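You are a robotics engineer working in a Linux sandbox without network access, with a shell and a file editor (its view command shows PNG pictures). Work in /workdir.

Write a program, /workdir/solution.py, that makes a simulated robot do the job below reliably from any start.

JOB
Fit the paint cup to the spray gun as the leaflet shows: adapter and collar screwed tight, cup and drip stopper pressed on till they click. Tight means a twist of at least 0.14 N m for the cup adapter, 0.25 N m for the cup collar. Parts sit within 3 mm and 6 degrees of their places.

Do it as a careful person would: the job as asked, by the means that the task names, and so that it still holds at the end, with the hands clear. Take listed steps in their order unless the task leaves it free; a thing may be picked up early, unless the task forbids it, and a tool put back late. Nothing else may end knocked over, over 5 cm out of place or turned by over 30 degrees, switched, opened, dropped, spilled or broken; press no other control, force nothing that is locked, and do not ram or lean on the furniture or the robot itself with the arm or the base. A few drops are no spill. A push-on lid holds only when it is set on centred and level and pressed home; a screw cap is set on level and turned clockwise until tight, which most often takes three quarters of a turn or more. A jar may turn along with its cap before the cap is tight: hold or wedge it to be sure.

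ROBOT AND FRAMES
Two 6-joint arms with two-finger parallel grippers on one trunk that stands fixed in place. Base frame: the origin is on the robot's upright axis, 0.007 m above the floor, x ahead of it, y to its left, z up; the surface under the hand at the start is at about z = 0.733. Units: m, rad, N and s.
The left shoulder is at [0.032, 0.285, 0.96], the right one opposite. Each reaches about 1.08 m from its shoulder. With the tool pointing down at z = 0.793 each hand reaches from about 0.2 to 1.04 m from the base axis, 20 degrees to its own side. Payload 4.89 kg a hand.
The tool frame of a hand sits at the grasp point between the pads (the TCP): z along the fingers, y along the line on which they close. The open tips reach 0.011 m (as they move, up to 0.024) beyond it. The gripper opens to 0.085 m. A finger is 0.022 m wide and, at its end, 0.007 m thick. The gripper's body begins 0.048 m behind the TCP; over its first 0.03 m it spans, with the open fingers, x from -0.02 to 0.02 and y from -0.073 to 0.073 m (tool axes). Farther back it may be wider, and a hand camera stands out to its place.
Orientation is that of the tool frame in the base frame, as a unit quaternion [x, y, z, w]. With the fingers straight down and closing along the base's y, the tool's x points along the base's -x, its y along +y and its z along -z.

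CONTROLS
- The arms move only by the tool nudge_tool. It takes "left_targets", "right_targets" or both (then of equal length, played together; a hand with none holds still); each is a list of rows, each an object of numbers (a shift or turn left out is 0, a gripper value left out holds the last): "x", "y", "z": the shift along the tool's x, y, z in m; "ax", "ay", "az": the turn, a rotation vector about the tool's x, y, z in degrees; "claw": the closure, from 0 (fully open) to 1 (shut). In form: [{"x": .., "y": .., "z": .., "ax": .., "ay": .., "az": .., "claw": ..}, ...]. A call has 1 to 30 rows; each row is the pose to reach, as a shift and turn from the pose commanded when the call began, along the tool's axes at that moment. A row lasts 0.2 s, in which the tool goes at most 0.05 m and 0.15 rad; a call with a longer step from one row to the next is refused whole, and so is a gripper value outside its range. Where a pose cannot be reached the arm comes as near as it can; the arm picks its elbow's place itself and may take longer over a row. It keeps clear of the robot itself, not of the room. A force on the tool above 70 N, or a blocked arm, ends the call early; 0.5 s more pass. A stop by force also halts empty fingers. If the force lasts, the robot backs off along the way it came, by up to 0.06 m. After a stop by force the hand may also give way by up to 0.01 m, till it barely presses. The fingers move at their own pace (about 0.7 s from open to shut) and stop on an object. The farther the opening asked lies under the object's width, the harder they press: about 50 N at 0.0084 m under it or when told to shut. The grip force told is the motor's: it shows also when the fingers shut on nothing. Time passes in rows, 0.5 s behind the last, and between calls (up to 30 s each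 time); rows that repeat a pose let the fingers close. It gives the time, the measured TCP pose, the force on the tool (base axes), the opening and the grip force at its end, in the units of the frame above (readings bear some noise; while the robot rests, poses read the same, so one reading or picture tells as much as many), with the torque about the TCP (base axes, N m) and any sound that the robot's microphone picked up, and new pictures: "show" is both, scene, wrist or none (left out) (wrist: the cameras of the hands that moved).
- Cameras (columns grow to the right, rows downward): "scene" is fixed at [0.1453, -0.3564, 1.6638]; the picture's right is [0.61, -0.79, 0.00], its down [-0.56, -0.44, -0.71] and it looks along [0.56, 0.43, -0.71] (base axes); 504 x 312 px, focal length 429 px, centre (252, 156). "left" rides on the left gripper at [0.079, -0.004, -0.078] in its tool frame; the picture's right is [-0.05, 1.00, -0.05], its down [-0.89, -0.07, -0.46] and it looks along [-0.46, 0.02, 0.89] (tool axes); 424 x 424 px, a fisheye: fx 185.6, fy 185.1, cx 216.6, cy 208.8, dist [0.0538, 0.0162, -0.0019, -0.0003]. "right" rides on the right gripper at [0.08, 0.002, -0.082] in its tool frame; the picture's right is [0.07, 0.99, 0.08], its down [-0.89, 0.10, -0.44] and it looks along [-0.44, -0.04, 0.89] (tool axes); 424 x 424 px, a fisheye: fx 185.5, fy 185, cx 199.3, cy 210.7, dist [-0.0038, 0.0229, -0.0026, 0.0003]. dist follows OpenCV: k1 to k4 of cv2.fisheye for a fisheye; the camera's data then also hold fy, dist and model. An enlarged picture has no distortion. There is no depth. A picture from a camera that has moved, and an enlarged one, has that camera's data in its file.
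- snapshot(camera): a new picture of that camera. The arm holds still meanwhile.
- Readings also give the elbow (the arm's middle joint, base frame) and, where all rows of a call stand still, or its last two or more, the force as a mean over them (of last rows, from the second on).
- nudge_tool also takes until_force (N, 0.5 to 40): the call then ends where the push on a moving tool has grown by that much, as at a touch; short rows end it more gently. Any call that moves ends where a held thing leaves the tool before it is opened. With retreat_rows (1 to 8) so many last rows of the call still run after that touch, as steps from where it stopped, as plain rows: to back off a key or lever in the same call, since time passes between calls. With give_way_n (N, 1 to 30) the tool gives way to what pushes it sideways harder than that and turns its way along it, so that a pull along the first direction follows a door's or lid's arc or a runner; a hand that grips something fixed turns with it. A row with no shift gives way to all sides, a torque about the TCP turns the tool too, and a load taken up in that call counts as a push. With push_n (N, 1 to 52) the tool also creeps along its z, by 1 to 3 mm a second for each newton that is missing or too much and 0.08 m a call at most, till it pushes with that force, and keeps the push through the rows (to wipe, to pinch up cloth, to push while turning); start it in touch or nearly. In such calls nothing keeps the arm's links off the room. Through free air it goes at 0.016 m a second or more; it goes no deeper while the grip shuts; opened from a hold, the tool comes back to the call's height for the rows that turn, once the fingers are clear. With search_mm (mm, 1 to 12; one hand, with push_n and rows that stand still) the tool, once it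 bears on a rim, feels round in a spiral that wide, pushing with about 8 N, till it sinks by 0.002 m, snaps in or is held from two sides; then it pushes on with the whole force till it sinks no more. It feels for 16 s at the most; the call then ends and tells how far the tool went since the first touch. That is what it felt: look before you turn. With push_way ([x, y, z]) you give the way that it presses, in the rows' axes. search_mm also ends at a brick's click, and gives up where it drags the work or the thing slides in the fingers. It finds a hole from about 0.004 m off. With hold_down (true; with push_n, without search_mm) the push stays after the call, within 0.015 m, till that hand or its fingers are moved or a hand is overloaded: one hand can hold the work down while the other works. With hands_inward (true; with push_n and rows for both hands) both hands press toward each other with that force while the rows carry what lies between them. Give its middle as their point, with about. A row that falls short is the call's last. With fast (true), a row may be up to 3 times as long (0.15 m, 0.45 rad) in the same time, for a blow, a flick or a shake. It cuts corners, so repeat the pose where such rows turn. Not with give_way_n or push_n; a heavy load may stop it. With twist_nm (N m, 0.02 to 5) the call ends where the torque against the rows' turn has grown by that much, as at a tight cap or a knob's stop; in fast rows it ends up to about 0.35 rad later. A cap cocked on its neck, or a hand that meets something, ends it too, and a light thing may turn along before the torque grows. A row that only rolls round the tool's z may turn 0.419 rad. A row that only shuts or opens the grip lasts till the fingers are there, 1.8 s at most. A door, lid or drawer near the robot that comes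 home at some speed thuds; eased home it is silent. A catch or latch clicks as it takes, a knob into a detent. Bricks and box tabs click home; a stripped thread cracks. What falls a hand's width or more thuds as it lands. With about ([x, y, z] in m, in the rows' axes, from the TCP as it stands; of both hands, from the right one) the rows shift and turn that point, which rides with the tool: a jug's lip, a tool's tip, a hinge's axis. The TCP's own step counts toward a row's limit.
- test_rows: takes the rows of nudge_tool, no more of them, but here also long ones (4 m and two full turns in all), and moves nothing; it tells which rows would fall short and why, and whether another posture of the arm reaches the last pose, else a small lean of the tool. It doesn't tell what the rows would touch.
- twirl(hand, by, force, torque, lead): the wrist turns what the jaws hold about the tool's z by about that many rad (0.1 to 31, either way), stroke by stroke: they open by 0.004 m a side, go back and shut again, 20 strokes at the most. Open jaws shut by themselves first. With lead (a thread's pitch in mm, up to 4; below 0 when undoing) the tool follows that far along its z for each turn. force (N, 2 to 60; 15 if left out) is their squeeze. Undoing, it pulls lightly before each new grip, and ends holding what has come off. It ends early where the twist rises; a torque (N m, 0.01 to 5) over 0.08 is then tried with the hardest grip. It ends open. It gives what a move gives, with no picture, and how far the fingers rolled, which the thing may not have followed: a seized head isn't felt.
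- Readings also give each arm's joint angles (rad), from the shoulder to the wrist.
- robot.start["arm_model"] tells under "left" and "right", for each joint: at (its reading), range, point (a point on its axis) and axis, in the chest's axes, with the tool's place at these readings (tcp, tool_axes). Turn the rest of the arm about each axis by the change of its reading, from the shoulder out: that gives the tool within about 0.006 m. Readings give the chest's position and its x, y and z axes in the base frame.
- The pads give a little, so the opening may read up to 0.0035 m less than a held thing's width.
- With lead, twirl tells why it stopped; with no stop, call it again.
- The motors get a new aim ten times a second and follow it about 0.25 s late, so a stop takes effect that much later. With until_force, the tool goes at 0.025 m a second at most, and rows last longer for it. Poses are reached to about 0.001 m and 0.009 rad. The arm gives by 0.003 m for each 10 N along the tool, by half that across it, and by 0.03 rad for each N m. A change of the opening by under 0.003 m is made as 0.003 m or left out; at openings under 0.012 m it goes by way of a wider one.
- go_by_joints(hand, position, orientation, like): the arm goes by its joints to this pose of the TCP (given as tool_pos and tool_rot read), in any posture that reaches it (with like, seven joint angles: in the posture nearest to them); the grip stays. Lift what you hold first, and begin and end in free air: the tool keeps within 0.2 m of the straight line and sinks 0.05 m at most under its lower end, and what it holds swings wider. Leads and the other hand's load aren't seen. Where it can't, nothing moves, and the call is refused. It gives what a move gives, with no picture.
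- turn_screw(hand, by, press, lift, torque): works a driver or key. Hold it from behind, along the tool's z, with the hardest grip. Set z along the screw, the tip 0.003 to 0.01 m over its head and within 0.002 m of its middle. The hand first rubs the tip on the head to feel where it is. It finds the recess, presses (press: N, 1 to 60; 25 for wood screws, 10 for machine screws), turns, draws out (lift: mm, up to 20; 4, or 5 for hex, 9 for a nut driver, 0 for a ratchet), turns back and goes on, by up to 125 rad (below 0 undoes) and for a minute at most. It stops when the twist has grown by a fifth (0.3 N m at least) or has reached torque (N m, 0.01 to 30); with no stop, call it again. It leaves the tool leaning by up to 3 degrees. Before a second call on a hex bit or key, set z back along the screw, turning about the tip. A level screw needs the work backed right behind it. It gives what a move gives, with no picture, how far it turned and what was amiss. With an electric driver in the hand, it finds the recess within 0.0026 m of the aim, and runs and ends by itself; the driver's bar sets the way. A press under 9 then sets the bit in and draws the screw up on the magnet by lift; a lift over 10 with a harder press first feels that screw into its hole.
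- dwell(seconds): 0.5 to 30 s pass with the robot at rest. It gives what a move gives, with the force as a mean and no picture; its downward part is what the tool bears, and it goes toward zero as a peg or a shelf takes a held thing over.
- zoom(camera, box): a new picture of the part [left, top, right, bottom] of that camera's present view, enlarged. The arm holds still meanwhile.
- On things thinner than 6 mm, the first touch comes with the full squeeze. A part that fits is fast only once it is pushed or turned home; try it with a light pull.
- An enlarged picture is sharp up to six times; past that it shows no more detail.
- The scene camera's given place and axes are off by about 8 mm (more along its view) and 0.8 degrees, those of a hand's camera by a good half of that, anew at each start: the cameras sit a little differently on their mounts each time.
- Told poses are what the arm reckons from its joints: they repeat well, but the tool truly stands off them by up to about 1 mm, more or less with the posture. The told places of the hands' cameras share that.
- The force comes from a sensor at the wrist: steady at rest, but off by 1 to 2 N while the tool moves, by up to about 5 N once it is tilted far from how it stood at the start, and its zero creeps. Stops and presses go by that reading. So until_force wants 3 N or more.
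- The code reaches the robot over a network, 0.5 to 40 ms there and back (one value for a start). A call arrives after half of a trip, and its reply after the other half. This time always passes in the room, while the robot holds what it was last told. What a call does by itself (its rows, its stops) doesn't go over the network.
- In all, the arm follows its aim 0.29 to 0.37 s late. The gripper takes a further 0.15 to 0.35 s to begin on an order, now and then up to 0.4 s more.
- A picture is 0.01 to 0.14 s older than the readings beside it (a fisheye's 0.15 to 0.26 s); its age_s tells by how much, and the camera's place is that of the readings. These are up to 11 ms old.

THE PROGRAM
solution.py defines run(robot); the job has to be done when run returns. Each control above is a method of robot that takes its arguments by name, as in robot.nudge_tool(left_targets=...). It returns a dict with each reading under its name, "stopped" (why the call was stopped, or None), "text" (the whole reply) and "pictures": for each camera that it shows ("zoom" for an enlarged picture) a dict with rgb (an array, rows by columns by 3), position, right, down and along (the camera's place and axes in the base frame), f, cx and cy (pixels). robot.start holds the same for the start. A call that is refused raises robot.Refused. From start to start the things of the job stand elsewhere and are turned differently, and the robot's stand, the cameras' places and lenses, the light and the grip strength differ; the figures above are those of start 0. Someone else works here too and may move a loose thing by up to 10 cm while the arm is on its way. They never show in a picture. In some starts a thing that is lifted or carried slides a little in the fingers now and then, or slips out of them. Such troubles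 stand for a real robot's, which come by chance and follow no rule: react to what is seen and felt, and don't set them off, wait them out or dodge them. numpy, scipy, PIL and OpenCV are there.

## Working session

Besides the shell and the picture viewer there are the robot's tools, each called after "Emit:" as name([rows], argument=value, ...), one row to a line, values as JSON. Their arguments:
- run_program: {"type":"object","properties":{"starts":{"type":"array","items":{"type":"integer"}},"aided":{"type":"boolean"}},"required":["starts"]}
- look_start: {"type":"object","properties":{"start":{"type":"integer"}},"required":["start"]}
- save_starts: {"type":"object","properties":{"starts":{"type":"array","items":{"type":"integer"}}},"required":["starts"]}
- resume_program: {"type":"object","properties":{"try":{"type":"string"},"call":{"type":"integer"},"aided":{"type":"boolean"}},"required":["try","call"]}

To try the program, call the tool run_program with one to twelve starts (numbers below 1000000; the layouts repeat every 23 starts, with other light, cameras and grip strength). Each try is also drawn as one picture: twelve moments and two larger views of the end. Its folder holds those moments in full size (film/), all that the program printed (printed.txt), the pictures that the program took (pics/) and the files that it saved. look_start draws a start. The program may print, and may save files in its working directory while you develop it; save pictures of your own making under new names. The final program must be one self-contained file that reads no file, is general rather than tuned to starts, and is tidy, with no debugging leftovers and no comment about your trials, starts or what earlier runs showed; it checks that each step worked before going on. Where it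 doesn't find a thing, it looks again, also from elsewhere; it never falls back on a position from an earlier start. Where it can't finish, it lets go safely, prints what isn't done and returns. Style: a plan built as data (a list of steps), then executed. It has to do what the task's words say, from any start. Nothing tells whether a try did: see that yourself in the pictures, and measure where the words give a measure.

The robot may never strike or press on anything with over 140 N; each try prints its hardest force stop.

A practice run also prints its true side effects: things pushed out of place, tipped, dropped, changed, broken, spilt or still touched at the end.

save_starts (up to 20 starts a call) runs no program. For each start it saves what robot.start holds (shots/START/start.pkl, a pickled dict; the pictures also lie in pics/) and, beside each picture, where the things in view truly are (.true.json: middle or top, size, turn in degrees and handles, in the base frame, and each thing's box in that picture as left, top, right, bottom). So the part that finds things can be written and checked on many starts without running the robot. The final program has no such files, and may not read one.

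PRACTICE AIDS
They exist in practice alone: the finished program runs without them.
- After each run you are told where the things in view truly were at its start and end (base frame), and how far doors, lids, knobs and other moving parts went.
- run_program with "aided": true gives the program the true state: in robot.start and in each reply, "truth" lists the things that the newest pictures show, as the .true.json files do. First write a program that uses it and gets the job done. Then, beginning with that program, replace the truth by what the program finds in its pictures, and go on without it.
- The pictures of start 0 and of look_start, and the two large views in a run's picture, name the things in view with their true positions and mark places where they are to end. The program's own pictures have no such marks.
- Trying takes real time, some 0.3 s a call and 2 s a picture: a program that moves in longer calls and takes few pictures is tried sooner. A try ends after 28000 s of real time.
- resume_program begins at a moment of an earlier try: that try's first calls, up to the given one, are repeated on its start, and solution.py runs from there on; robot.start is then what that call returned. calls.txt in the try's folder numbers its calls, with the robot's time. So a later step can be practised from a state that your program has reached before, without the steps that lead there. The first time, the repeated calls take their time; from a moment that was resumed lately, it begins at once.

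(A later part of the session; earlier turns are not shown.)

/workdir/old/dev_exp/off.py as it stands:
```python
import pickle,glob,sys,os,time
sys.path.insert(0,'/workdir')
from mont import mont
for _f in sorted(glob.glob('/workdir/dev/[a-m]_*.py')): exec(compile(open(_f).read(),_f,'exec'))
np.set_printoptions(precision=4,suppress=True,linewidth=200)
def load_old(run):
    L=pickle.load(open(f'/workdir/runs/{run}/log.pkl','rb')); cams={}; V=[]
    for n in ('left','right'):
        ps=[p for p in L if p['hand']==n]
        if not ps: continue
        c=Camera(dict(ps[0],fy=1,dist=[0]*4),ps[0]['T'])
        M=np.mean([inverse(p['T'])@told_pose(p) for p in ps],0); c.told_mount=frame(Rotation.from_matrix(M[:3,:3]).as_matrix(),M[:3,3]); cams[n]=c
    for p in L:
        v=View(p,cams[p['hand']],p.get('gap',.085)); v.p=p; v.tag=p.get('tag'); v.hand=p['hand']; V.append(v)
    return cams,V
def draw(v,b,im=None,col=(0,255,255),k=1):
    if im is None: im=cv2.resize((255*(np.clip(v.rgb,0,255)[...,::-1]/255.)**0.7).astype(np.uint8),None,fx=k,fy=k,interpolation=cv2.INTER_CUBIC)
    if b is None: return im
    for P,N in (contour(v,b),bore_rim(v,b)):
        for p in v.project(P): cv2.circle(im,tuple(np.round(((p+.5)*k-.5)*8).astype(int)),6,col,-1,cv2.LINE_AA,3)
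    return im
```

```bash
cd /workdir; cat vw.py; ls runs | tail -20; python3 vw.py 041_start79:124,125,126,127,128,129,130,131 4 0.7
```

```text
# vw.py run:n,n,n run:n ... [cols] [scale] -> tmp/a.png with the last fit drawn on each view
exec(open('/workdir/dev/off.py').read())
ims=[];lab=[]; opt=[a for a in sys.argv[1:] if ':' not in a]
for a in sys.argv[1:]:
    if ':' not in a: continue
    run,ns=a.split(':'); cams,V,F=load(run)
    for n in ns.split(','):
        raw=n.endswith('r'); n=int(n.rstrip('r')); v=V[n]; fs=[f for f in F if n in f['views']]; im=draw(v,None)
        if fs and not raw:
            f=max(fs,key=lambda f:f['support']); draw(v,unplain(f['after']),im)
        ims.append(im); lab.append(f'{run} {n} {v.tag} '+(f"{f['support']:.2f}" if fs and not raw else ''))
cv2.imwrite('/workdir/tmp/a.png',mont(ims,int(opt[0]) if opt else 4,float(opt[1]) if len(opt)>1 else 0.9,lab))
cell_start0
cell_start1
cell_start10
cell_start11
cell_start12
cell_start13
cell_start14
cell_start15
cell_start16
cell_start17
cell_start18
cell_start19
cell_start2
cell_start3
cell_start4
cell_start5
cell_start6
cell_start7
cell_start8
cell_start9
```

```bash
cd /workdir; cat dev/g_cell.py dev/f_find.py
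```

```text
# ---------------------------------------------------------------- the robot at its bench

class Cell:
    """The two hands, and what they know of the bench and the things on it."""

    def __init__(self, robot):
        self.hands = [Hand(robot, name) for name in ("left", "right")]
        self.random = np.random.default_rng(0)
        self.middle = np.mean([hand.pose[1, 3] for hand in self.hands])
        self.bench, self.size = 0.738, 1.0  # nominal, until they are measured
        self.loose, self.fitted = {}, {}  # the parts on the bench and on the gun, by shape
        self.gun, self.gun_points = None, np.zeros((0, 3))
        self.views = []  # of the whole bench
        self.setbacks = 0  # with the present part
        unseen = self.grid(0.02).reshape(-1, 3)
        self.clutter = unseen + UP * np.interp(unseen[:, :1], (0.95, 1.05), (0.15, 0.27))

    @property
    def clicked(self):
        """Whether the part put on last has clicked home."""
        return any(hand.clicked for hand in self.hands)

    def grid(self, step):
        return plane_grid(np.array([0.9, self.middle, self.bench]), (0.45, 0.8), step)

    def whim(self):
        """A random cost that makes a step go about it differently after each setback."""
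        return 0.4 * self.setbacks * self.random.random()

    def other(self, hand):
        return self.hands[hand is self.hands[0]]

    def nearer(self, point):
        return min(self.hands, key=lambda hand: norm(point - hand.arm.base))

    def known_points(self, without=None):
        bodies = [*self.loose.values(), *self.fitted.values()]
        return np.concatenate([self.gun_points] + [body.surface() for body in bodies if body.shape is not without])

    def space(self, hand, without=None, alone=False):
        """The room that a hand has, now or with the other one parked."""
        other = self.other(hand)
        balls = other.balls(other.arm.joints(other.parking) if alone else other.joints, other.gap)
        return Space(hand, balls, self.bench, np.r_[self.clutter, self.known_points(without)])

    def park(self, hand):
        if norm((hand.pose - hand.parking)[:3, 3]) > 0.01:
            self.space(hand).travel(hand.parking)

    def travel(self, hand, pose, gap=None):
        self.park(self.other(hand))
        self.space(hand).travel(pose, gap)

    def face(self, hand, point, heading, lean, distance):
        """Point a hand's camera at a point, from as near to the given attitude (degrees) as there is room and sight."""
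        space, bearing = self.space(hand, alone=True), hand.arm.bearing(point)
        poses = [hand.aimed(point, attitude(bearing + (heading + more) * DEG, (lean + steeper) * DEG), distance * far)
                 for far in (1, 1.25, 1.6, 2) for steeper in (0, -10, 10, -20, 20, -35, 35, -55, 55, -75, 75, 90)
                 for more in range(0, 360, 20) if abs(lean + steeper) < 75]
        eyes = np.array([apply(pose, hand.camera.mount[:3, 3]) for pose in poses]) - point
        lines = point + unit(eyes)[:, None] * np.linspace(0.075, distance, 8)[:, None]
        costs = (norm(eyes - eyes[0]) / distance + 0.2 * norm([turn_between(poses[0], pose) for pose in poses])
                 + 30 * np.maximum(0.03 - space.things.query(lines)[0].min(1), 0))
        for index in np.argsort(costs):
            if space.room_for([poses[index]], OPEN) > 0.025:
                return self.travel(hand, poses[index], OPEN)
        raise Setback(f"the {hand.name} camera cannot be brought to bear")

    def calibrate(self, hand):
        spot = np.array([0.74, self.middle + 0.15 * hand.arm.side, self.bench])
        if hand.camera.bench_colour is not None:  # it has been tried here before
            spot[:2] += self.random.uniform([-0.03, -0.15], [0.03, 0.15])
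        views, pads = [], []
        for heading, lean in ((40, 35), (100, -15), (180, 0), (180, -25), (260, -15), (320, 35)):
            self.face(hand, spot, heading, lean, 0.35)
            views.append(hand.look(spot, 0.11))
            pads.append(hand.look(apply(hand.pose, [0, 0, 0.005]), OPEN / 2 + 0.012))
        pads[0].rgb = np.median([view.rgb for view in pads], axis=0)  # what lies behind the fingers drops out
        self.bench = calibrate(hand.camera, views, pads[:1], spot)
        hand.camera.calibrated = True

    def survey(self):
        """Take views of the whole bench; from other places, and farther out, if it has been done before."""
        again, self.views = bool(self.views), []
        for hand in self.hands:
            if not hand.camera.calibrated:
                self.calibrate(hand)
            for aside in (0.03, 0.22, 0.42, 0.6)[:3 + again]:
                point = np.array([0.77, self.middle + aside * hand.arm.side, self.bench])
                point[:2] += again * self.random.uniform(-0.07, 0.07, 2)
                self.face(hand, point, 320, 22, 0.44)
                self.views += [hand.look(point + [ahead, 0, 0], 0.22) for ahead in (-0.11, 0.11)]

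    def map_bench(self):
        """Note where the loose parts and all other things are in the views of the whole bench."""
        self.loose = {shape: body for shape, body in self.loose.items() if self.is_over_inlet(body)}
        for shape in PARTS:
            if shape not in self.fitted and (found := self.candidates(shape, self.views, self.gun[:3, 3])):
                self.loose.setdefault(shape, found[0])
        self.map_clutter()
        note('loose', *self.loose.values())  #DBG

    def map_clutter(self):
        self.clutter = find_clutter(self.views, self.grid(0.005), self.known_points(), self.gun[:3, 3])

    def candidates(self, shape, views, near):
        """The few places on the bench that look most like the part, with a leaning to those near a point."""
        scored = [(score - 0.5 * max(norm(body.middle - near) - 0.25, 0), body)
                  for score, body in sightings(shape, views, self.bench, self.size)
                  if norm(body.middle - self.nearer(body.middle).arm.base) < 1.15]
        found = []
        for score, body in sorted(scored, key=lambda item: -item[0]):
            if score > 0.2 and len(found) < 3 and all(norm(body.middle - other.middle) > 0.025 for other in found):
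                note('   candidate', score, body, truth_of(self, body))  #DBG
                found.append(body)
        return found

    def measure_inlet(self, hand, near):
        views = []
        for heading, lean in ((225, -20), (180, 5), (135, -20)):
            self.face(hand, near, heading, lean, 0.2)
            views.append(hand.look(near, 0.035))
        inlet, support = find_inlet(views, near, self.size)
        note('inlet', hand.name, inlet, support, (inlet.top - near) / MM)  #DBG
        if support < 0.3:
            raise Setback("the gun's inlet is not to be seen")
        hand.inlet = inlet.top

    def look_twice(self, point, radius, lean=-20, distance=0.24):
        """Views of a point from two sides; after a setback, from others than before."""
        hand, views = self.nearer(point), []
        swing = min(self.setbacks, 3) * self.random.uniform(-15, 15)
        for heading in (215, 145):
            self.face(hand, point, heading + swing, lean, distance)
            views.append(hand.look(point, radius))
        return views

    def is_over_inlet(self, body):
        return norm((body.middle - self.gun[:3, 3])[:2]) < 0.035 and body.middle[2] > self.gun[2, 3] - 0.02

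    def examine(self, guess):
        """Look closely at where a part is thought to be. Gives it, or None if it is not there."""
        views = self.look_twice(guess.middle, guess.extent + 0.03)
        in_seat = self.is_over_inlet(guess) and recognise_fitted(guess, views)
        return in_seat or recognise(replace(guess, size=self.size), views, self.bench)

    def guesses(self, seat):
        """Places to look for a part: where it was, round about there, anywhere on the bench, and in its seat."""
        shape, last = seat.shape, self.loose.get(seat.shape, seat)
        spot = np.r_[last.middle[:2], self.bench]
        if self.is_over_inlet(last):
            yield seat
        if self.setbacks % 3 < 2:  # every third try begins with a fresh map
            if last.middle[2] < self.bench + last.extent + 0.01:
                yield last
            yield from self.candidates(shape, self.look_twice(spot, 0.19, -5, 0.36), spot)
        self.survey()
        self.map_bench()
        for guess in self.candidates(shape, self.views, spot):
            self.loose[shape] = guess
            self.map_clutter()
            yield guess
        self.loose[shape] = last
        yield seat

    def locate(self, seat):
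        for guess in self.guesses(seat):
            if body := self.examine(guess):
                self.loose[seat.shape] = body
                note('located', body, truth_of(self, body))  #DBG
                return body
        raise Setback(f"the {seat.shape.name} is not to be found")

    def seat(self, shape, height, hand=None):
        """The part in its place on the gun."""
        inlet = hand.inlet if hand else self.gun[:3, 3]
        return Body(shape, inlet + height * self.size * MM * UP, UP, self.size)

    def free_spot(self, shape):
        """A spot on the bench near the gun, with room round it, that both hands reach."""
        spots = self.grid(0.01).reshape(-1, 3)
        spots = spots[norm((spots - self.gun[:3, 3])[:, :2]) < 0.21]
        room = cKDTree(np.r_[self.clutter, self.known_points(shape)][:, :2]).query(spots[:, :2])[0]
        far = np.max([norm(spots - hand.arm.base) for hand in self.hands], axis=0)
        return spots[np.argmax(np.minimum(room, 0.08) - 0.1 * far)]


# ---------------------------------------------------------------- finding things

ALONG_BENCH = np.eye(3)[:2]
LEAFLET_LEAN = 60 * DEG  # it stands on an easel, and is the widest thing on the bench
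GUN_HEIGHT = 129.6  # of the inlet's top over the bench; places count from there, in mm: to the nozzle, its left, up
GUN_MARKS = (("blue", (26, 0, -35)), ("blue", (-67, 0, -8)), ("yellow", (48, 0, -33)), ("red", (-81, 27, -56)))
GUN_BLOCKS = ((10, 58, -18, 18, -16), (-28, 10, -11, 11, -15), (-83, -28, -11, 11, 8), (-102, -40, -20, 20, -35),
              (-94, -68, 0, 36, -44), (-112, 58, -47, 47, -127))  # rear, front, right, left, top


def surroundings(view, body):
    """The window of a view round a body, and each pixel's distance from the body's outline (NaN if hidden)."""
    inside, scale = body.silhouette(view), view.pixels_per_metre(body.middle)
    (x, y, width, height), margin = cv2.boundingRect(inside), math.ceil(7 * MM * scale)
    window = np.s_[max(y - margin, 0):y + height + margin, max(x - margin, 0):x + width + margin]
    away = cv2.distanceTransform(1 - inside[window], cv2.DIST_L2, 3) / scale
    return window, np.where(view.unhidden[window], away, np.nan)


def likeness(body, views):
    """How well the body's colour fills its outline, with bare bench round it: near 1 if the part is there."""
    scores = []
    for view in views:
        if view.share_shown(body.rings(4)) < 0.8:
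            continue
        window, away = surroundings(view, body)
        own, bench = view.colours[body.shape.colour][window], view.colours["bench"][window]
        ring = (away > 1.5 * MM) & (away < 7 * MM)
        scores.append(own[away == 0].mean() - 0.7 * own[ring].mean() - 0.4 * (1 - bench[ring].mean()))
    return sum(scores) / (len(scores) + 0.2)


def patches(view, shape):
    """The pixels at which a patch of the part's colour, and of about its size, stands out from the bench."""
    shrink = max(1.0, math.sqrt(shape.radius * shape.height / 2) * MM * view.focal / view.distance / 6)
    own, bench = (cv2.resize(view.colours[name] * view.unhidden, None, fx=1 / shrink, fy=1 / shrink,
                             interpolation=cv2.INTER_AREA) for name in (shape.colour, "bench"))
    contrast = cv2.GaussianBlur(own, (0, 0), 4) - cv2.GaussianBlur(own, (0, 0), 10)
    peaks = (contrast > 0.25) & (contrast == cv2.dilate(contrast, np.ones((9, 9))))
    return (np.argwhere(peaks & (cv2.blur(bench, (27, 27)) > 0.3))[:, ::-1] + 0.5) * shrink - 0.5


def centred(body, view):
    """The body shifted along the bench onto the patch of its colour."""
    window, away = surroundings(view, body)
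    inside, patch = np.argwhere(away == 0), np.argwhere((away < 7 * MM) & (view.colours[body.shape.colour][window] > 0))
    if not (len(inside) and len(patch)):
        return body
    pixel = view.project(body.middle) + (patch.mean(0) - inside.mean(0))[::-1]
    return body.moved(frame(origin=view.at_height(pixel, body.middle[2]) - body.middle))


def sightings(shape, views, bench, size):
    """The ways in which the part may be resting on the bench, as (likeness, body), the best first."""
    found = []
    for view in views:
        for pixel, tilt in itertools.product(patches(view, shape), shape.tilts):
            height = shape.resting(bench * UP, tilt, 0, size).middle[2]
            spot = np.r_[view.at_height(pixel, height)[:2], bench]
            bodies = [centred(shape.resting(spot, tilt, heading * DEG, size), view)
                      for heading in range(0, 360 if tilt % 180 else 1, 20)]
            best = max(bodies, key=lambda body: likeness(body, [view]))
            found.append((likeness(best, views), best))
    return sorted(found, key=lambda item: -item[0])


def resting_fits(shape, views, bench, size):
    """Fits (body, support) of the part in each way in which it can rest on the bench."""
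    rivals = {}
    for _, body in sightings(shape, views, bench, size):
        rivals.setdefault(round(angle(body.axis, UP) / DEG), body)
    for tilt, rival in rivals.items():
        turns = np.arange(0, 2 * math.pi, 3 * MM / rival.extent) if tilt % 180 else [0]
        shifts = plane_grid(0, [4 * MM + rival.extent / 4] * 2, 1.2 * MM).reshape(-1, 3)
        bodies = scan([rival.turned(turn * UP) for turn in turns], views, shifts)
        for body in bodies[:3] + [body for body in bodies if body.axis @ bodies[0].axis < 0.8][:2]:
            free = freedoms([*(4 * MM * ALONG_BENCH), 0.5 * MM * UP], [0.3 * UP, 0.03 * np.cross(UP, body.axis)], 0.01)
            yield fit(body, views, free, (2, 1.5, 1, 0.6))


def askew_fits(guess, views):
    """Fits (body, support) of the part in any attitude near a guess, as when it has come to rest on something."""
    gains = [(view.colours[guess.shape.colour] - 0.5) * view.unhidden for view in views]

    def posed(values):
        body = replace(guess, axis=unit(values[3:]))
        return replace(body, foot=body.foot + guess.middle - body.middle + values[:3])

    def misfit(values):
        return -sum(np.vdot(gain, posed(values).silhouette(view)) for gain, view in zip(gains, views))

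    shifts = np.mgrid[-6:7:1.5, -6:7:1.5, -6:7:2].reshape(3, -1).T * MM
    for upward in ((0, 1), (-1, 0)):
        bounds = [(-0.025, 0.025)] * 3 + [(-1, 1), (-1, 1), upward]
        rough = posed(differential_evolution(misfit, bounds, maxiter=25, popsize=6, polish=False).x)
        tilts = plane_grid(0, (0.3, 0.3), 0.1).reshape(-1, 3) @ axis_frame(rough.foot, rough.axis)[:3, :3].T
        for body in [rough] + scan([rough.turned(tilt) for tilt in tilts], views, shifts)[:2]:
            yield fit(body, views, freedoms(2 * MM * np.eye(3), 0.1 * np.eye(3), 0.005))


def recognise(guess, views, bench):
    """The loose part as it shows in close views, or None if it is not there."""
    def judged(body, support):
        like, hollow = likeness(body, views), max(hollowness(view, body)[0] for view in views)
        plain = like > 0.15 and all(view.share_shown(body.rings(8)) > 0.5 for view in views)
        edges = support + 0.3 * (hollow - 0.5) * bool(body.shape.bore)
        note('   rival', plain * edges + like / 2 + 0.03 * (body.axis[2] > 0.99), support, body, like, hollow)  #DBG
        return plain * edges + like / 2 + 0.03 * (body.axis[2] > 0.99), body

    results = [(0.65, None)] + [judged(*found) for found in resting_fits(guess.shape, views, bench, guess.size)]
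    if all(score < 0.9 for score, _ in results):
        results += [judged(body, support - 0.2) for body, support in askew_fits(guess, views)]
    return max(results, key=lambda result: result[0])[1]


def recognise_fitted(seat, views):
    """The part in or above its seat on the gun, or None if it is not there."""
    free = freedoms([*(0.5 * MM * ALONG_BENCH), 3 * MM * UP], 0.02 * len(views) ** 2 * ALONG_BENCH, 0.005)
    results = []
    for rise in (0, -4, 4, 8, 12, 16):
        body = replace(seat, shape=seat.shape.showing, foot=seat.at(rise))
        body, support = fit(body, views, free)
        colour = np.mean([view.colours[seat.shape.colour][(body.silhouette(view) * view.unhidden) > 0].mean()
                          for view in views])
        results.append((support + 0.3 * colour, replace(body, shape=seat.shape)))
        note('   perch', rise, support, colour, (body.middle - seat.middle) / MM, angle(body.axis, UP) / DEG)  #DBG
    score, body = max(results, key=lambda result: result[0])
    return body if score > 0.56 else None


def colour_share(views, colour, points):
    """For each point, the share of the views in which it has the colour."""
    pixels = [view.project(points) for view in views]
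    masks = [cv2.GaussianBlur(view.colours[colour], (0, 0), 4 * MM * view.focal / view.distance) for view in views]
    return sum(map(sample, masks, pixels)) / (1 + sum(map(sample, (view.unhidden for view in views), pixels)))


def find_gun(views, grid, size):
    """The gun's frame (at the inlet's top, x to the nozzle), by its coloured parts over a grid on the bench."""
    marks = np.array([place for _, place in GUN_MARKS]) * size * MM
    caps = grid + UP * (GUN_HEIGHT * size * MM + marks[0, 2])
    caps = caps.reshape(-1, 3)[np.argsort(colour_share(views, "blue", caps), axis=None)[-400:]]
    turns = np.array([rotation(heading * DEG * UP) for heading in range(0, 360, 2)])
    inlets = caps[:, None] - turns @ marks[0]
    score = sum(colour_share(views, colour, inlets + turns @ mark) for (colour, _), mark in zip(GUN_MARKS, marks))
    cap, turn = np.unravel_index(np.argmax(score), score.shape)
    note('   gun', score.max(), inlets[cap, turn], 2 * turn)  #DBG
    return frame(turns[turn], inlets[cap, turn]) if score.max() > 1.2 else None


def find_inlet(views, near, size):
    """The gun's inlet near a point, by its dark bore in a bright rim. Gives it and the share of its edges seen."""
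    tops = near + np.mgrid[-15:15, -15:15, -16:16:2].reshape(3, -1).T * MM
    spokes = np.array([level(turn * DEG) for turn in range(0, 360, 30)]) * INLET.bore * size * MM
    score = 0
    for view in views:
        grey = np.log(view.rgb.mean(-1) / view.camera.bench_colour.mean() + 0.15)
        bore, rim = (sample(grey, view.project(tops[:, None] + share * spokes)) for share in (0.6, 1.25))
        score += np.minimum(rim - bore, 1).mean(1)
    inlet = Body(INLET, tops[np.argmax(score)] - UP * INLET.height * size * MM, UP, size)
    return fit(inlet, views, freedoms(shifts=2 * MM * np.eye(3), growth=0.03), (1, 0.6, 0.4))


def columns(tops, bench, step):
    """Points that fill the space from the bench up to each of the tops."""
    points = (tops[:, None] - UP * np.arange(0, 0.3, step)[:, None]).reshape(-1, 3)
    return points[points[:, 2] > bench]


def gun_points(gun, bench, size):
    tops = [(u, v, top) for rear, front, right, left, top in GUN_BLOCKS
            for u in np.linspace(rear, front, (front - rear) // 3)
            for v in np.linspace(right, left, (left - right) // 3)]
    return columns(apply(gun, np.array(tops) * size * MM), bench, 6 * MM)


def find_clutter(views, grid, known, gun):
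    """Points that fill whatever else stands on the bench: the wooden holder, the leaflet and other things.

    The grid's step is 5 mm. What is broad and far back is taken to be tall, what is far in front for floor,
    and a holder with a small footprint to stand on its edge."""
    bare, strange, wood = np.zeros((3, *grid.shape[:2]), bool)
    for view in views:
        pixels, ways = view.project(grid), known - view.eye
        seen, bench = sample(view.unhidden, pixels) > 0.99, sample(view.colours["bare"], pixels) > 0.5
        shadows = cKDTree(view.eye + ways * (grid[0, 0, 2] - view.eye[2]) / np.minimum(ways[:, 2:], -0.01))
        bare |= grow(grow(seen & bench, -1), 1)
        wood |= seen & (sample(view.colours["wood"], pixels) > 0.5)
        strange[seen & ~bench] |= np.isinf(shadows.query(grid[seen & ~bench], distance_upper_bound=0.008)[0])
    behind, things = grid[..., 0] - gun[0], grow(grow(strange & ~bare, -2), 2)
    wood = grow(grow(grow(wood & things, 2), -4), 4) & (behind < 0.15)
    others = grow(grow(grow(things & ~wood & (behind > -0.15), 2), -4), 2)
    _, labels, boxes, _ = cv2.connectedComponentsWithStats(others.astype(np.uint8))
    leaflet = others & (boxes[labels, cv2.CC_STAT_HEIGHT] > 70)
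    depth = np.cumsum(np.maximum.accumulate(leaflet, axis=1), axis=1) * 5 * MM
    slope = cv2.dilate(depth * math.tan(LEAFLET_LEAN), np.ones((11, 3)))
    tall = grow(grow(others, -4), 6) & (behind > 0.08)
    heights = np.select([grow(leaflet, 2), tall, grow(others, 1), things & grow(wood, 2)],
                        [np.minimum(slope, 0.27), 0.27, 0.055, 0.017 if wood.sum() > 490 else 0.055])
    tops = (grid + UP * heights[..., None])[np.indices(tall.shape).sum(0) % 2 == 0]
    return columns(tops, grid[0, 0, 2], 0.012)
```

```bash
cd /workdir; cat dev/c_parts.py dev/h_plan.py
```

```text
# ---------------------------------------------------------------- the parts, and fitting them to pictures

@dataclass(frozen=True)
class Grip:
    """The band by which the pads take a part, in mm at nominal size. With no band, they pinch it anyhow."""
    width: float
    low: float = 0.0
    high: float = 0.0
    floor: float = -math.inf  # the pads stay above this height, clear of what the part goes on


@dataclass(frozen=True, eq=False)
class Shape:
    """A turned part at nominal size, in mm, with heights from the end that goes on first."""
    name: str
    colour: str
    outline: tuple  # (radius, height) from foot to top
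    grip: Grip = None
    bore: float = 0.0  # radius of the hole in the top
    foot_bore: float = 0.0
    tilts: tuple = (0, 90, 180)  # the ways in which it can rest, in degrees from upright

    @property
    def radius(self):
        return max(r for r, _ in self.outline)

    @property
    def height(self):
        return self.outline[-1][1]

    @property
    def showing(self):
        """The shape without the narrow foot, which is hidden once it is fitted."""
        outline = itertools.dropwhile(lambda corner: corner[0] < 0.95 * self.radius, self.outline)
        return replace(self, outline=tuple(outline))

    @property
    def widest(self):
        """A grip that serves only to move the part on the bench."""
        band = [height for radius, height in self.outline if radius > 0.98 * self.radius]
        return Grip(2 * self.radius, band[0], band[-1])

    def resting(self, spot, tilt, heading, size):
        """The part at rest with its middle over a spot on the bench."""
        sin, cos = math.sin(tilt * DEG), math.cos(tilt * DEG)
        axis = sin * level(heading) + cos * UP
        rise = max(r * sin - h * cos for r, h in self.outline)
        return Body(self, spot + (rise * UP - self.height / 2 * sin * level(heading)) * size * MM, axis, size)


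STRAINER = Shape("inlet strainer", "yellow", ((3.1, 0), (4.1, 1.3), (4.1, 10.8), (5.4, 10.8), (5.4, 29), (4.1, 30.5)),
                 Grip(10.8, 11, 29, 13.5))
ADAPTER = Shape("cup adapter", "steel", ((10.8, 0), (11.4, 0.8), (11.4, 14.7), (9, 15), (9, 24.8), (7.5, 26.5)),
                Grip(22.6, 1, 14.7, 1), bore=5.7, foot_bore=6.8)
CUP = Shape("paint cup", "white", ((12.6, 0), (12.6, 10.4), (24.2, 24), (24.2, 64), (24.4, 65), (24.4, 75.1)),
            Grip(48.4, 28, 58, 22))
SIEVE = Shape("cup sieve", "green", ((17, 0), (22.3, 13.8), (24.3, 13.8), (24.3, 22.4)),
              Grip(48.6, 13.8, 22.4, 14.3), bore=21.3, tilts=(0, 62, 90, 180))
LID = Shape("cup lid", "white", ((19, 0), (20.9, 1.7), (20.9, 7.9), (24.2, 7.9), (24.2, 9.9), (18.4, 9.9),
                                 (18.4, 19.5), (15, 22.3), (7.4, 22.3), (7.4, 29.6)),
            Grip(36.8, 9.9, 19.5, 10.7), bore=3.7, tilts=(0, 137, 180))
COLLAR = Shape("cup collar", "black", ((27.4, 0), (28.2, 2.6), (28.2, 24.3)), Grip(56.4, 3, 24, 2),
               bore=19.5, foot_bore=24.1)
STOPPER = Shape("drip stopper", "red", ((2.4, 0), (3.5, 1.1), (3.5, 7.2), (7.5, 7.2), (7.5, 16.3), (5.4, 18.9)),
                Grip(15, 7.2, 16.3, 6.5), tilts=(57, 90, 180))
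INLET = Shape("gun inlet", "steel", ((7, 0), (7, 10), (6, 11)), bore=4.6)
PARTS = (STRAINER, ADAPTER, CUP, SIEVE, LID, COLLAR, STOPPER)


@dataclass(frozen=True, eq=False)
class Body:
    """A shape in its place."""
    shape: Shape
    foot: np.ndarray
    axis: np.ndarray
    size: float
    makeshift: Grip = None

    def at(self, height):
        return self.foot + self.axis * height * self.size * MM

    @property
    def middle(self):
        return self.at(self.shape.height / 2)

    @property
    def top(self):
        return self.at(self.shape.height)

    @property
    def extent(self):
        return math.hypot(self.shape.radius, self.shape.height / 2) * self.size * MM

    @property
    def grip(self):
        return self.makeshift or self.shape.grip

    @property
    def width(self):
        return self.grip.width * self.size * MM

    def moved(self, pose):
        return replace(self, foot=apply(pose, self.foot), axis=pose[:3, :3] @ self.axis)

    def turned(self, vector):
        return self.moved(turned(np.eye(4), vector, self.middle))

    def spokes(self, count):
        turns = np.linspace(0, 2 * math.pi, count, endpoint=False)
        return np.column_stack([np.cos(turns), np.sin(turns)]) @ axis_frame(self.foot, self.axis)[:3, :2].T

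    def rings(self, count, outline=None):
        spokes = self.spokes(count) * self.size * MM
        return np.array([self.at(height) + radius * spokes for radius, height in outline or self.shape.outline])

    def surface(self, step=4):
        """Points all over the body, about `step` mm apart."""
        corners = np.array([(0, 0), *self.shape.outline, (0, self.shape.height)])
        outline = [p for a, b in zip(corners, corners[1:]) for p in np.linspace(a, b, 2 + int(norm(b - a) / step))[1:]]
        return np.concatenate([self.rings(1 + int(2 * math.pi * p[0] / step), [p])[0] for p in outline])

    def silhouette(self, view):
        mask = np.zeros(view.rgb.shape[:2], np.uint8)
        rings = view.project(self.rings(40))
        for a, b in zip(rings, rings[1:]):
            fill_hull(mask, np.r_[a, b], 1)
        return mask


def shade(view, colour):
    """A picture that is high where the colour is."""
    red, green, blue = np.moveaxis(view.rgb, -1, 0)
    grey = (red + green + blue) / 3
    return {"yellow": np.minimum(red, green) - blue, "red": red - green, "green": green - (red + blue) / 2,
            "white": grey, "black": -grey, "steel": grey}[colour]


EITHER_WAY = {"steel": 1, "white": 0.4}  # how much an edge counts that runs against the colour's usual contrast


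def contour(view, body):
    """Points of the body that make its outline in a view, with their outward normals in the picture."""
    points, tangents = [], []
    for radius, height in body.shape.outline:
        spokes = body.spokes(int(np.clip(6 * radius, 32, 90)))
        points.append(body.at(height) + radius * body.size * MM * spokes)
        tangents.append(np.cross(body.axis, spokes))
    place = axis_frame(body.foot, body.axis)
    eye = apply(inverse(place), view.eye) / (body.size * MM)
    for (r0, h0), (r1, h1) in zip(body.shape.outline, body.shape.outline[1:]):
        cos = (r0 + (r1 - r0) * (eye[2] - h0) / max(h1 - h0, 0.01)) / norm(eye[:2])
        if h1 - h0 < 3 or abs(cos) >= 1:
            continue
        for sign in (-1, 1):
            spoke = level(math.atan2(eye[1], eye[0]) + sign * math.acos(cos))
            a, b = apply(place, np.array([r0 * spoke + h0 * UP, r1 * spoke + h1 * UP]) * body.size * MM)
            points.append(np.linspace(a, b, int(min(h1 - h0, 20)) + 2)[1:-1])
            tangents.append(np.tile(unit(b - a), (len(points[-1]), 1)))
    points, tangents = np.concatenate(points), np.concatenate(tangents)
    pixels, normals = view.project(points), image_normals(view, points, tangents)
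    mask = body.silhouette(view).astype(np.float32)
    fall = sample(mask, [pixels - 2 * normals])[0] - sample(mask, [pixels + 2 * normals])[0]
    keep = abs(fall) > 0.8
    return points[keep], (normals * np.sign(fall)[:, None])[keep]


def bore_rim(view, body):
    """Points on the rim of the hole that faces the camera, with outward normals in the picture."""
    facing = unit(view.eye - body.middle) @ body.axis
    radius, centre = (body.shape.bore, body.top) if facing > 0 else (body.shape.foot_bore, body.foot)
    spokes = body.spokes(60 if radius and abs(facing) > 0.25 else 0)
    points = centre + radius * body.size * MM * spokes
    normals = image_normals(view, points, np.cross(body.axis, spokes))
    return points, normals * np.sign(((view.project(points) - view.project(centre)) * normals).sum(1))[:, None]


def match_edges(view, body, reach):
    """The body's visible edge points with their normals, the nearest edges in the picture, and a weight each."""
    reach = float(np.clip(reach * view.pixels_per_metre(body.middle), 2.5, 60))
    matches = []
    for (points, normals), is_bore in ((contour(view, body), False), (bore_rim(view, body), True)):
        pixels = view.project(points)
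        seen = (pixels.min(1) > 6) & (pixels.max(1) < len(view.rgb) - 7)
        seen[seen] = view.unhidden[pixels[seen, 1].astype(int), pixels[seen, 0].astype(int)] > 0
        if not seen.any():
            continue
        points, normals, pixels = points[seen], normals[seen], pixels[seen]
        image = -20 * np.sqrt(view.rgb.mean(-1)) if is_bore else shade(view, body.shape.colour)
        offsets, fall = find_edges(image, pixels, normals, reach)
        other, rise = find_edges(-image, pixels, normals, reach)
        rise *= 0.4 if is_bore else EITHER_WAY.get(body.shape.colour, 0)
        offsets, fall = np.where(rise > fall, other, offsets), np.maximum(rise, fall)
        weights = np.clip((fall - 2) / max(0.5 * np.percentile(fall, 75), 4), 0, 1)
        matches.append((points, normals, pixels + offsets[:, None] * normals, weights))
    return [np.concatenate(column) for column in zip(*matches)]


def hollowness(view, body, shifts=np.zeros((1, 3))):
    """For each shift of the body, how clearly its bore is darker than the rim round it: from 0 to 1."""
    points, normals = bore_rim(view, body)
    if not len(points):
        return np.zeros(len(shifts))
    step = max(1.5, MM * view.pixels_per_metre(body.middle))
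    inner, outer = view.project(points + shifts[:, None]) + np.array([[-normals], [normals]]) * step
    grey = np.log(view.rgb.mean(-1) + 6)
    contrast = (sample(grey, outer) - sample(grey, inner)) * sample(view.unhidden, inner)
    return np.percentile(contrast, 65, axis=1).clip(0, 1)


def scan(bodies, views, shifts):
    """Each body moved by the shift that lays most of its outline on edges, the best first."""
    colour, scores = bodies[0].shape.colour, np.zeros((len(bodies), len(shifts)))
    for view in views:
        step = max(1.5, 0.7 * MM * view.pixels_per_metre(bodies[0].middle))
        image = cv2.GaussianBlur(shade(view, colour), (0, 0), step / 2)
        for body, score in zip(bodies, scores):
            points, normals = contour(view, body)
            if len(points):
                inner, outer = view.project(points + shifts[:, None]) + np.array([[-normals], [normals]]) * step
                fall = (sample(image, inner) - sample(image, outer)) * sample(view.unhidden, outer)
                score += np.tanh(np.maximum(fall, -EITHER_WAY.get(colour, 0) * fall) / 12).mean(1)
                score += 0.3 * hollowness(view, body, shifts)
    return [replace(bodies[i], foot=bodies[i].foot + shifts[scores[i].argmax()]) for i in np.argsort(-scores.max(1))]


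def freedoms(shifts=(), turns=(), growth=0.0):
    """The ways a fit may change a body, each scaled to its likely amount."""
    rows = [np.r_[s, 0, 0, 0, 0] for s in shifts] + [np.r_[0, 0, 0, t, 0] for t in turns]
    return np.array(rows + [np.r_[np.zeros(6), growth]])


def fit(body, views, free, reaches=(2.5, 1.5, 1, 0.6)):
    """Pull the body's edges onto those in the views. Gives the body and the share of its edges that agree."""
    first, pivot, values = body, body.middle, np.zeros(len(free))

    def carry(change, points):
        return pivot + change[:3] + (1 + change[6]) * (points - pivot) @ rotation(change[3:6]).T

    support = 0.0
    for reach in np.array(reaches) * MM:
        change = values @ free
        matches = [(view, *match) for view in views if (match := match_edges(view, body, reach))]
        if not matches:
            return body, 0.0
        home = [pivot + (m[1] - pivot - change[:3]) @ rotation(change[3:6]) / (1 + change[6]) for m in matches]
        scale = np.concatenate([np.full(len(m[1]), m[0].pixels_per_metre(body.middle)) for m in matches])
        weights = np.concatenate([m[4] for m in matches])

        def misses(trial):
            return np.concatenate([((view.project(carry(trial @ free, points)) - pixels) * normals).sum(1)
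                                   for (view, _, normals, pixels, _), points in zip(matches, home)])

        for spread in (1.0, 0.5, 0.3, 0.2):
            miss = misses(values)
            slopes = np.column_stack([(misses(values + 1e-3 * e) - miss) / 1e-3 for e in np.eye(len(free))])
            width = np.maximum(spread * reach * scale, 0.8)
            trust = weights / (1 + (miss / width) ** 2) ** 2 / (3 * width) ** 2
            values = values - np.linalg.solve(slopes.T @ (slopes * trust[:, None]) + np.eye(len(free)),
                                              slopes.T @ (trust * miss) + values)
        change = values @ free
        body = replace(first, foot=carry(change, first.foot), axis=rotation(change[3:6]) @ first.axis,
                       size=first.size * (1 + change[6]))
        agree = (abs(misses(values)) < np.maximum(1.2, 0.3 * MM * scale)) & (weights > 0.25)
        support = agree.sum() / max(len(agree), 30)
    return body, support


# ---------------------------------------------------------------- choosing grasps

LEEWAY = 12 * MM  # how much wider than a part the fingers open
LEANS = np.outer([1, -1], [0, 15, 25, 35, 45, 55, 65, 75, 90, 105, 120, 135]).ravel()[1:] * DEG
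SPINS = np.arange(0, 360, 15) * DEG


def cheapest(options):
    """The option with the least cost, which comes first in each."""
    return min(options, key=lambda option: option[0])


def grasp(body, azimuth, lean, bench):
    """The pose that takes a part with the fingers leaning from its axis, and the length (mm) that the pads hold."""
    grip, sin, cos = body.grip, math.sin(lean), math.cos(lean)
    place = axis_frame(body.foot, body.axis) @ frame(rotation(azimuth * UP))
    axes = place[:3, :3] @ attitude(0, lean)
    out, up = np.mgrid[-14:14.1:1, -10:body.shape.height:0.5]  # places for the middle of the finger tips
    band = np.linspace(grip.low, grip.high, 10)[:, None, None] * body.size - up
    inside = np.minimum(11 - abs(band * sin - out * cos), band * cos + out * sin)
    held = np.sqrt(np.clip(inside / 8, 0, 1)).mean(0) * (grip.high - grip.low)
    corner = 11 * abs(axes[2, 0]) + ((body.width + LEEWAY) / 2 / MM + 7) * abs(axes[2, 1])
    allowed = ((up - 11 * abs(sin) + 18 * min(cos, 0) >= grip.floor * body.size)
               & ((body.foot[2] - bench) / MM + out * place[2, 0] + up * place[2, 2] - corner >= 0.8)
               & (max(body.shape.height * body.size * cos, 0) - up * cos + out * sin <= 33))
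    best = np.unravel_index(np.argmax(allowed * (held - 0.01 * abs(out))), out.shape)
    tips = apply(place, np.array([out[best], 0, up[best]]) * MM)
    return frame(axes, tips - axes[:, 2] * tip_reach(body.width)), held[best] * allowed[best]


def bringing(load, target, spin):
    """The tool pose that brings a held part to the target, spun about the part's axis."""
    return axis_frame(target.foot, target.axis) @ frame(rotation(spin * UP)) @ inverse(axis_frame(load.foot, load.axis))


def band_picks(cell, space, body, rise):
    """For each lean, the best way (cost, pose, part) to take a part by its grip, with the tips so far off the bench."""
    for lean in LEANS:
        options = []
        for azimuth in SPINS + cell.whim():
            axes = axis_frame(body.foot, body.axis)[:3, :3] @ attitude(azimuth, lean)
            if axes[2, 2] < -0.2 and abs(axes[2, 1]) < 0.55:
                pose, held = grasp(body, azimuth, lean, cell.bench + rise)
                if held > 1.5:
                    cost = (4 / held) ** 2 + (axes[2, 1] / 0.25) ** 2 + angle(axes[:, 2], -UP) ** 2
                    options.append((cost + space.strain(pose, body.width + LEEWAY) + cell.whim(), pose, body))
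        if options:
            yield cheapest(options)


def rough_picks(cell, space, body):
    """Ways (cost, pose, part) to pinch a part from any side, so as to get it out of a tight place.

    The map errs on the safe side and the hand feels its way, so less room is asked for after each setback."""
    surface, picks = body.surface(2) - body.middle, []

    def awkwardness(values):
        heading, lean, roll, aside, depth = values
        axes = attitude(heading, lean) @ rotation([roll, 0, 0])
        points = surface @ axes / MM - [aside, 0, depth]
        across = points[abs(points[:, 0]) < 13, 1]
        taken = replace(body, makeshift=Grip((np.ptp(across) - 5) / body.size))
        tips, gap = body.middle + axes @ [aside, (across.min() + across.max()) / 2, depth] * MM, taken.width + LEEWAY
        lowest = tips[2] - abs(axes[2, :2]) @ [11 * MM, gap / 2 + 7 * MM]
        if lowest < cell.bench + 0.8 * MM or gap > OPEN or points[:, 2].min() < -40:
            return 1e6 - lowest
        pose = frame(axes, tips - axes[:, 2] * tip_reach(taken.width))
        room, slant = space.room_for(way_to(pose), gap) / MM, math.sin(2 * angle(axes[:, 1], body.axis))
        cost = 4 / depth + (aside / 8) ** 2 + (roll / 0.2) ** 2 + 3 * slant ** 2 + max(2 - room / 3, 0) ** 2
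        if room > -min(cell.setbacks, 8):
            picks.append((cost + space.cramp(pose), pose, taken))
        return cost

    for heading in np.arange(4) * math.pi / 2:
        bounds = [(heading, heading + math.pi / 2), (-1.2, 1.2), (-0.25, 0.25), (-10, 10), (1, 6)]
        differential_evolution(awkwardness, bounds, strategy="rand1bin", maxiter=24, popsize=8, tol=0, polish=False)
    return picks


def best_place(cell, space, load, target):
    poses = [bringing(load, target, spin) for spin in SPINS]
    return cheapest((space.strain(pose, load.width + LEEWAY) + cell.whim(), pose) for pose in poses)


def resting_places(cell, shape):
    """Ways to let a part go just over a free spot, each with a cost for taking it up again."""
    spot = cell.free_spot(shape) + 8 * MM * UP
    bearing = cell.nearer(cell.gun[:3, 3]).arm.bearing(spot)
    stances = [(12, 180, 0)] + [(0, 0, 0)] * (0 in shape.tilts)
    for cost, heading in ((2, 180), (2.5, 150), (2.5, 210), (3, 90), (3, 270), (5, 0)):
        stances.append((cost, shape.tilts[-2], heading))
        if shape.radius > 0.8 * shape.height:  # a flat part settles on its foot by itself
            stances.append((1, 30, heading))
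    return [(cost, shape.resting(spot, tilt, bearing + heading * DEG, cell.size))
            for cost, tilt, heading in sorted(stances)]


def plan_carry(cell, body, seat):
    """A hand, the part as it is to be taken, the poses to pick and to place it, and its place then.

    That is its seat, or else a better place on the bench."""
    spaces = [cell.space(hand, body.shape, alone=True) for hand in cell.hands]
    places = resting_places(cell, body.shape)
    ways = [(detour + 300 * rise, functools.partial(band_picks, body=replace(body, makeshift=grip), rise=rise), targets)
            for detour, grip, targets in ((0, None, [(0, seat)]), (8, body.shape.widest, places))
            for rise in (0, 5 * MM, 20 * MM)]
    ways.append((18, functools.partial(rough_picks, body=body),
                 [(cost / 4 + 9 * abs(place.axis[2] - body.axis[2]), place) for cost, place in places]))
    best = (math.inf,)
    for (detour, picks, targets), space in itertools.product(ways, spaces):
        picks = sorted(picks(cell, space), key=lambda pick: pick[0])[:20] if detour < best[0] else []
        for (extra, target), (cost, pick, taken) in itertools.product(targets, picks):
            if detour + extra + cost < best[0]:
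                more, place = best_place(cell, space, taken.moved(inverse(pick)), target)
                best = cheapest([best, (detour + extra + cost + more, space.hand, taken, pick, place, target)])
    if math.isinf(best[0]):
        raise Setback(f"there is no way to take the {body.shape.name}")
    note('carry', best[0], best[1].name, best[2].makeshift, 'pick', _att(best[3]), 'place', _att(best[4]), 'seat' if best[5] is seat else best[5], body.moved(inverse(best[3])))  #DBG
    return best[1:]


def plan_press(cell, body, gap):
    """A hand, and the pose in which the lowest edge of its finger tips lies across the middle of the part's top."""
    options = []
    for hand in cell.hands:
        space = cell.space(hand, body.shape, alone=True)
        for heading, lean in itertools.product(SPINS, np.array([-80, -65, -50, 50, 65, 80]) * DEG):
            axes = attitude(heading, lean)
            pose = frame(axes, body.top - axes @ [-math.copysign(9.5 * MM, lean), 0, tip_reach(gap)])
            cost = 3 * math.cos(lean) ** 2 + norm((pose - hand.pose)[:3, 3]) + 0.1 * norm(turn_between(hand.pose, pose))
            options.append((cost + space.strain(pose, gap) + cell.whim(), hand, pose))
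    cost, hand, pose = cheapest(options)
    if math.isinf(cost):
        raise Setback(f"there is no way to press the {body.shape.name}")
    note('press', cost, hand.name, _att(pose))  #DBG
    return hand, pose


NOTCH = 6 * DEG  # the turn in each row of a screwing stroke


def turning_grips(cell, hand, body):
    """For each lean, the grips on an upright part, a notch apart and clockwise: (pose, joints, balls) or None."""
    space, gap = cell.space(hand, body.shape, alone=True), body.width + LEEWAY
    for lean in np.array([-45, -35, -25, -15, 0, 20, 35, 50]) * DEG:
        first, grips = grasp(body, 0, lean, cell.bench)[0], []
        for turn in np.arange(0, 2 * math.pi - 1e-6, NOTCH):
            pose = turned(first, -turn * UP, body.foot)
            q, above = hand.arm.joints(pose), hand.arm.joints(shifted(pose, 0.7 * HOVER))
            fine = all(joints is not None and hand.arm.slack(joints) > 0.05 for joints in (q, above))
            fine = fine and min(space.clearance(q, gap), space.clearance(above, gap)) > SNUG
            grips.append((pose, q, hand.balls(q, gap)) if fine else None)
        yield lean, grips


def best_stroke(lean, grips, balls=None):
    """The cost and the poses of the longest stroke through such grips that keeps clear of the balls."""
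    grips = [grip if grip and (balls is None or apart(grip[2], balls) > 0) else None for grip in grips]
    longest, stroke = [], []
    for grip in grips * 2:
        if not grip or (stroke and abs(grip[1] - stroke[-1][1]).max() > 0.3):
            stroke = []
        stroke = stroke + [grip] if grip else stroke
        longest = max(longest, stroke, key=len)
    spare = max(len(longest) - 30, 0) // 2
    poses = [grip[0] for grip in longest[spare:spare + 30]]
    return (30 / len(poses) + lean ** 2 if len(poses) > 6 else math.inf), poses


def side_holds(cell, hand, body):
    """The ways (cost, pose, balls) in which a hand can hold an upright part from the side."""
    space, gap = cell.space(hand, body.shape, alone=True), body.width + 2 * LEEWAY
    for heading, lean in itertools.product(hand.arm.bearing(body.foot) + SPINS, np.array([-85, -69, 69, 85]) * DEG):
        axes = attitude(heading, lean)
        for depth in range(8, -17, -3):  # of the finger tips past the part's axis, in mm
            pose = frame(axes, body.at(body.grip.low + 6) - axes[:, 2] * (tip_reach(body.width) - depth * MM))
            if math.isfinite(cost := space.strain(pose, gap, -0.06 * axes[:, 2])):
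                yield cost + 8 - depth, pose, hand.balls(hand.arm.joints(pose), body.width)
                break


def plan_screwing(cell, body, steadied):
    """The hand that turns a part, the poses of its stroke, and the pose in which the other holds the steadied part."""
    options = [(math.inf,)]
    for hand in cell.hands:
        holds = list(side_holds(cell, cell.other(hand), steadied)) if steadied else [(0, None, None)]
        for (lean, grips), (more, hold, balls) in itertools.product(turning_grips(cell, hand, body), holds):
            cost, stroke = best_stroke(lean, grips, balls)
            options.append((cost + more / 3 + norm(body.top - hand.arm.base) + cell.whim(), hand, stroke, hold))
    best = cheapest(options)
    if math.isinf(best[0]):
        raise Setback(f"there is no way to turn the {body.shape.name}")
    note('screwing', best[0], best[1].name, _att(best[2][0]), len(best[2]), best[3] is not None and _att(best[3]))  #DBG
    return best[1:]
```

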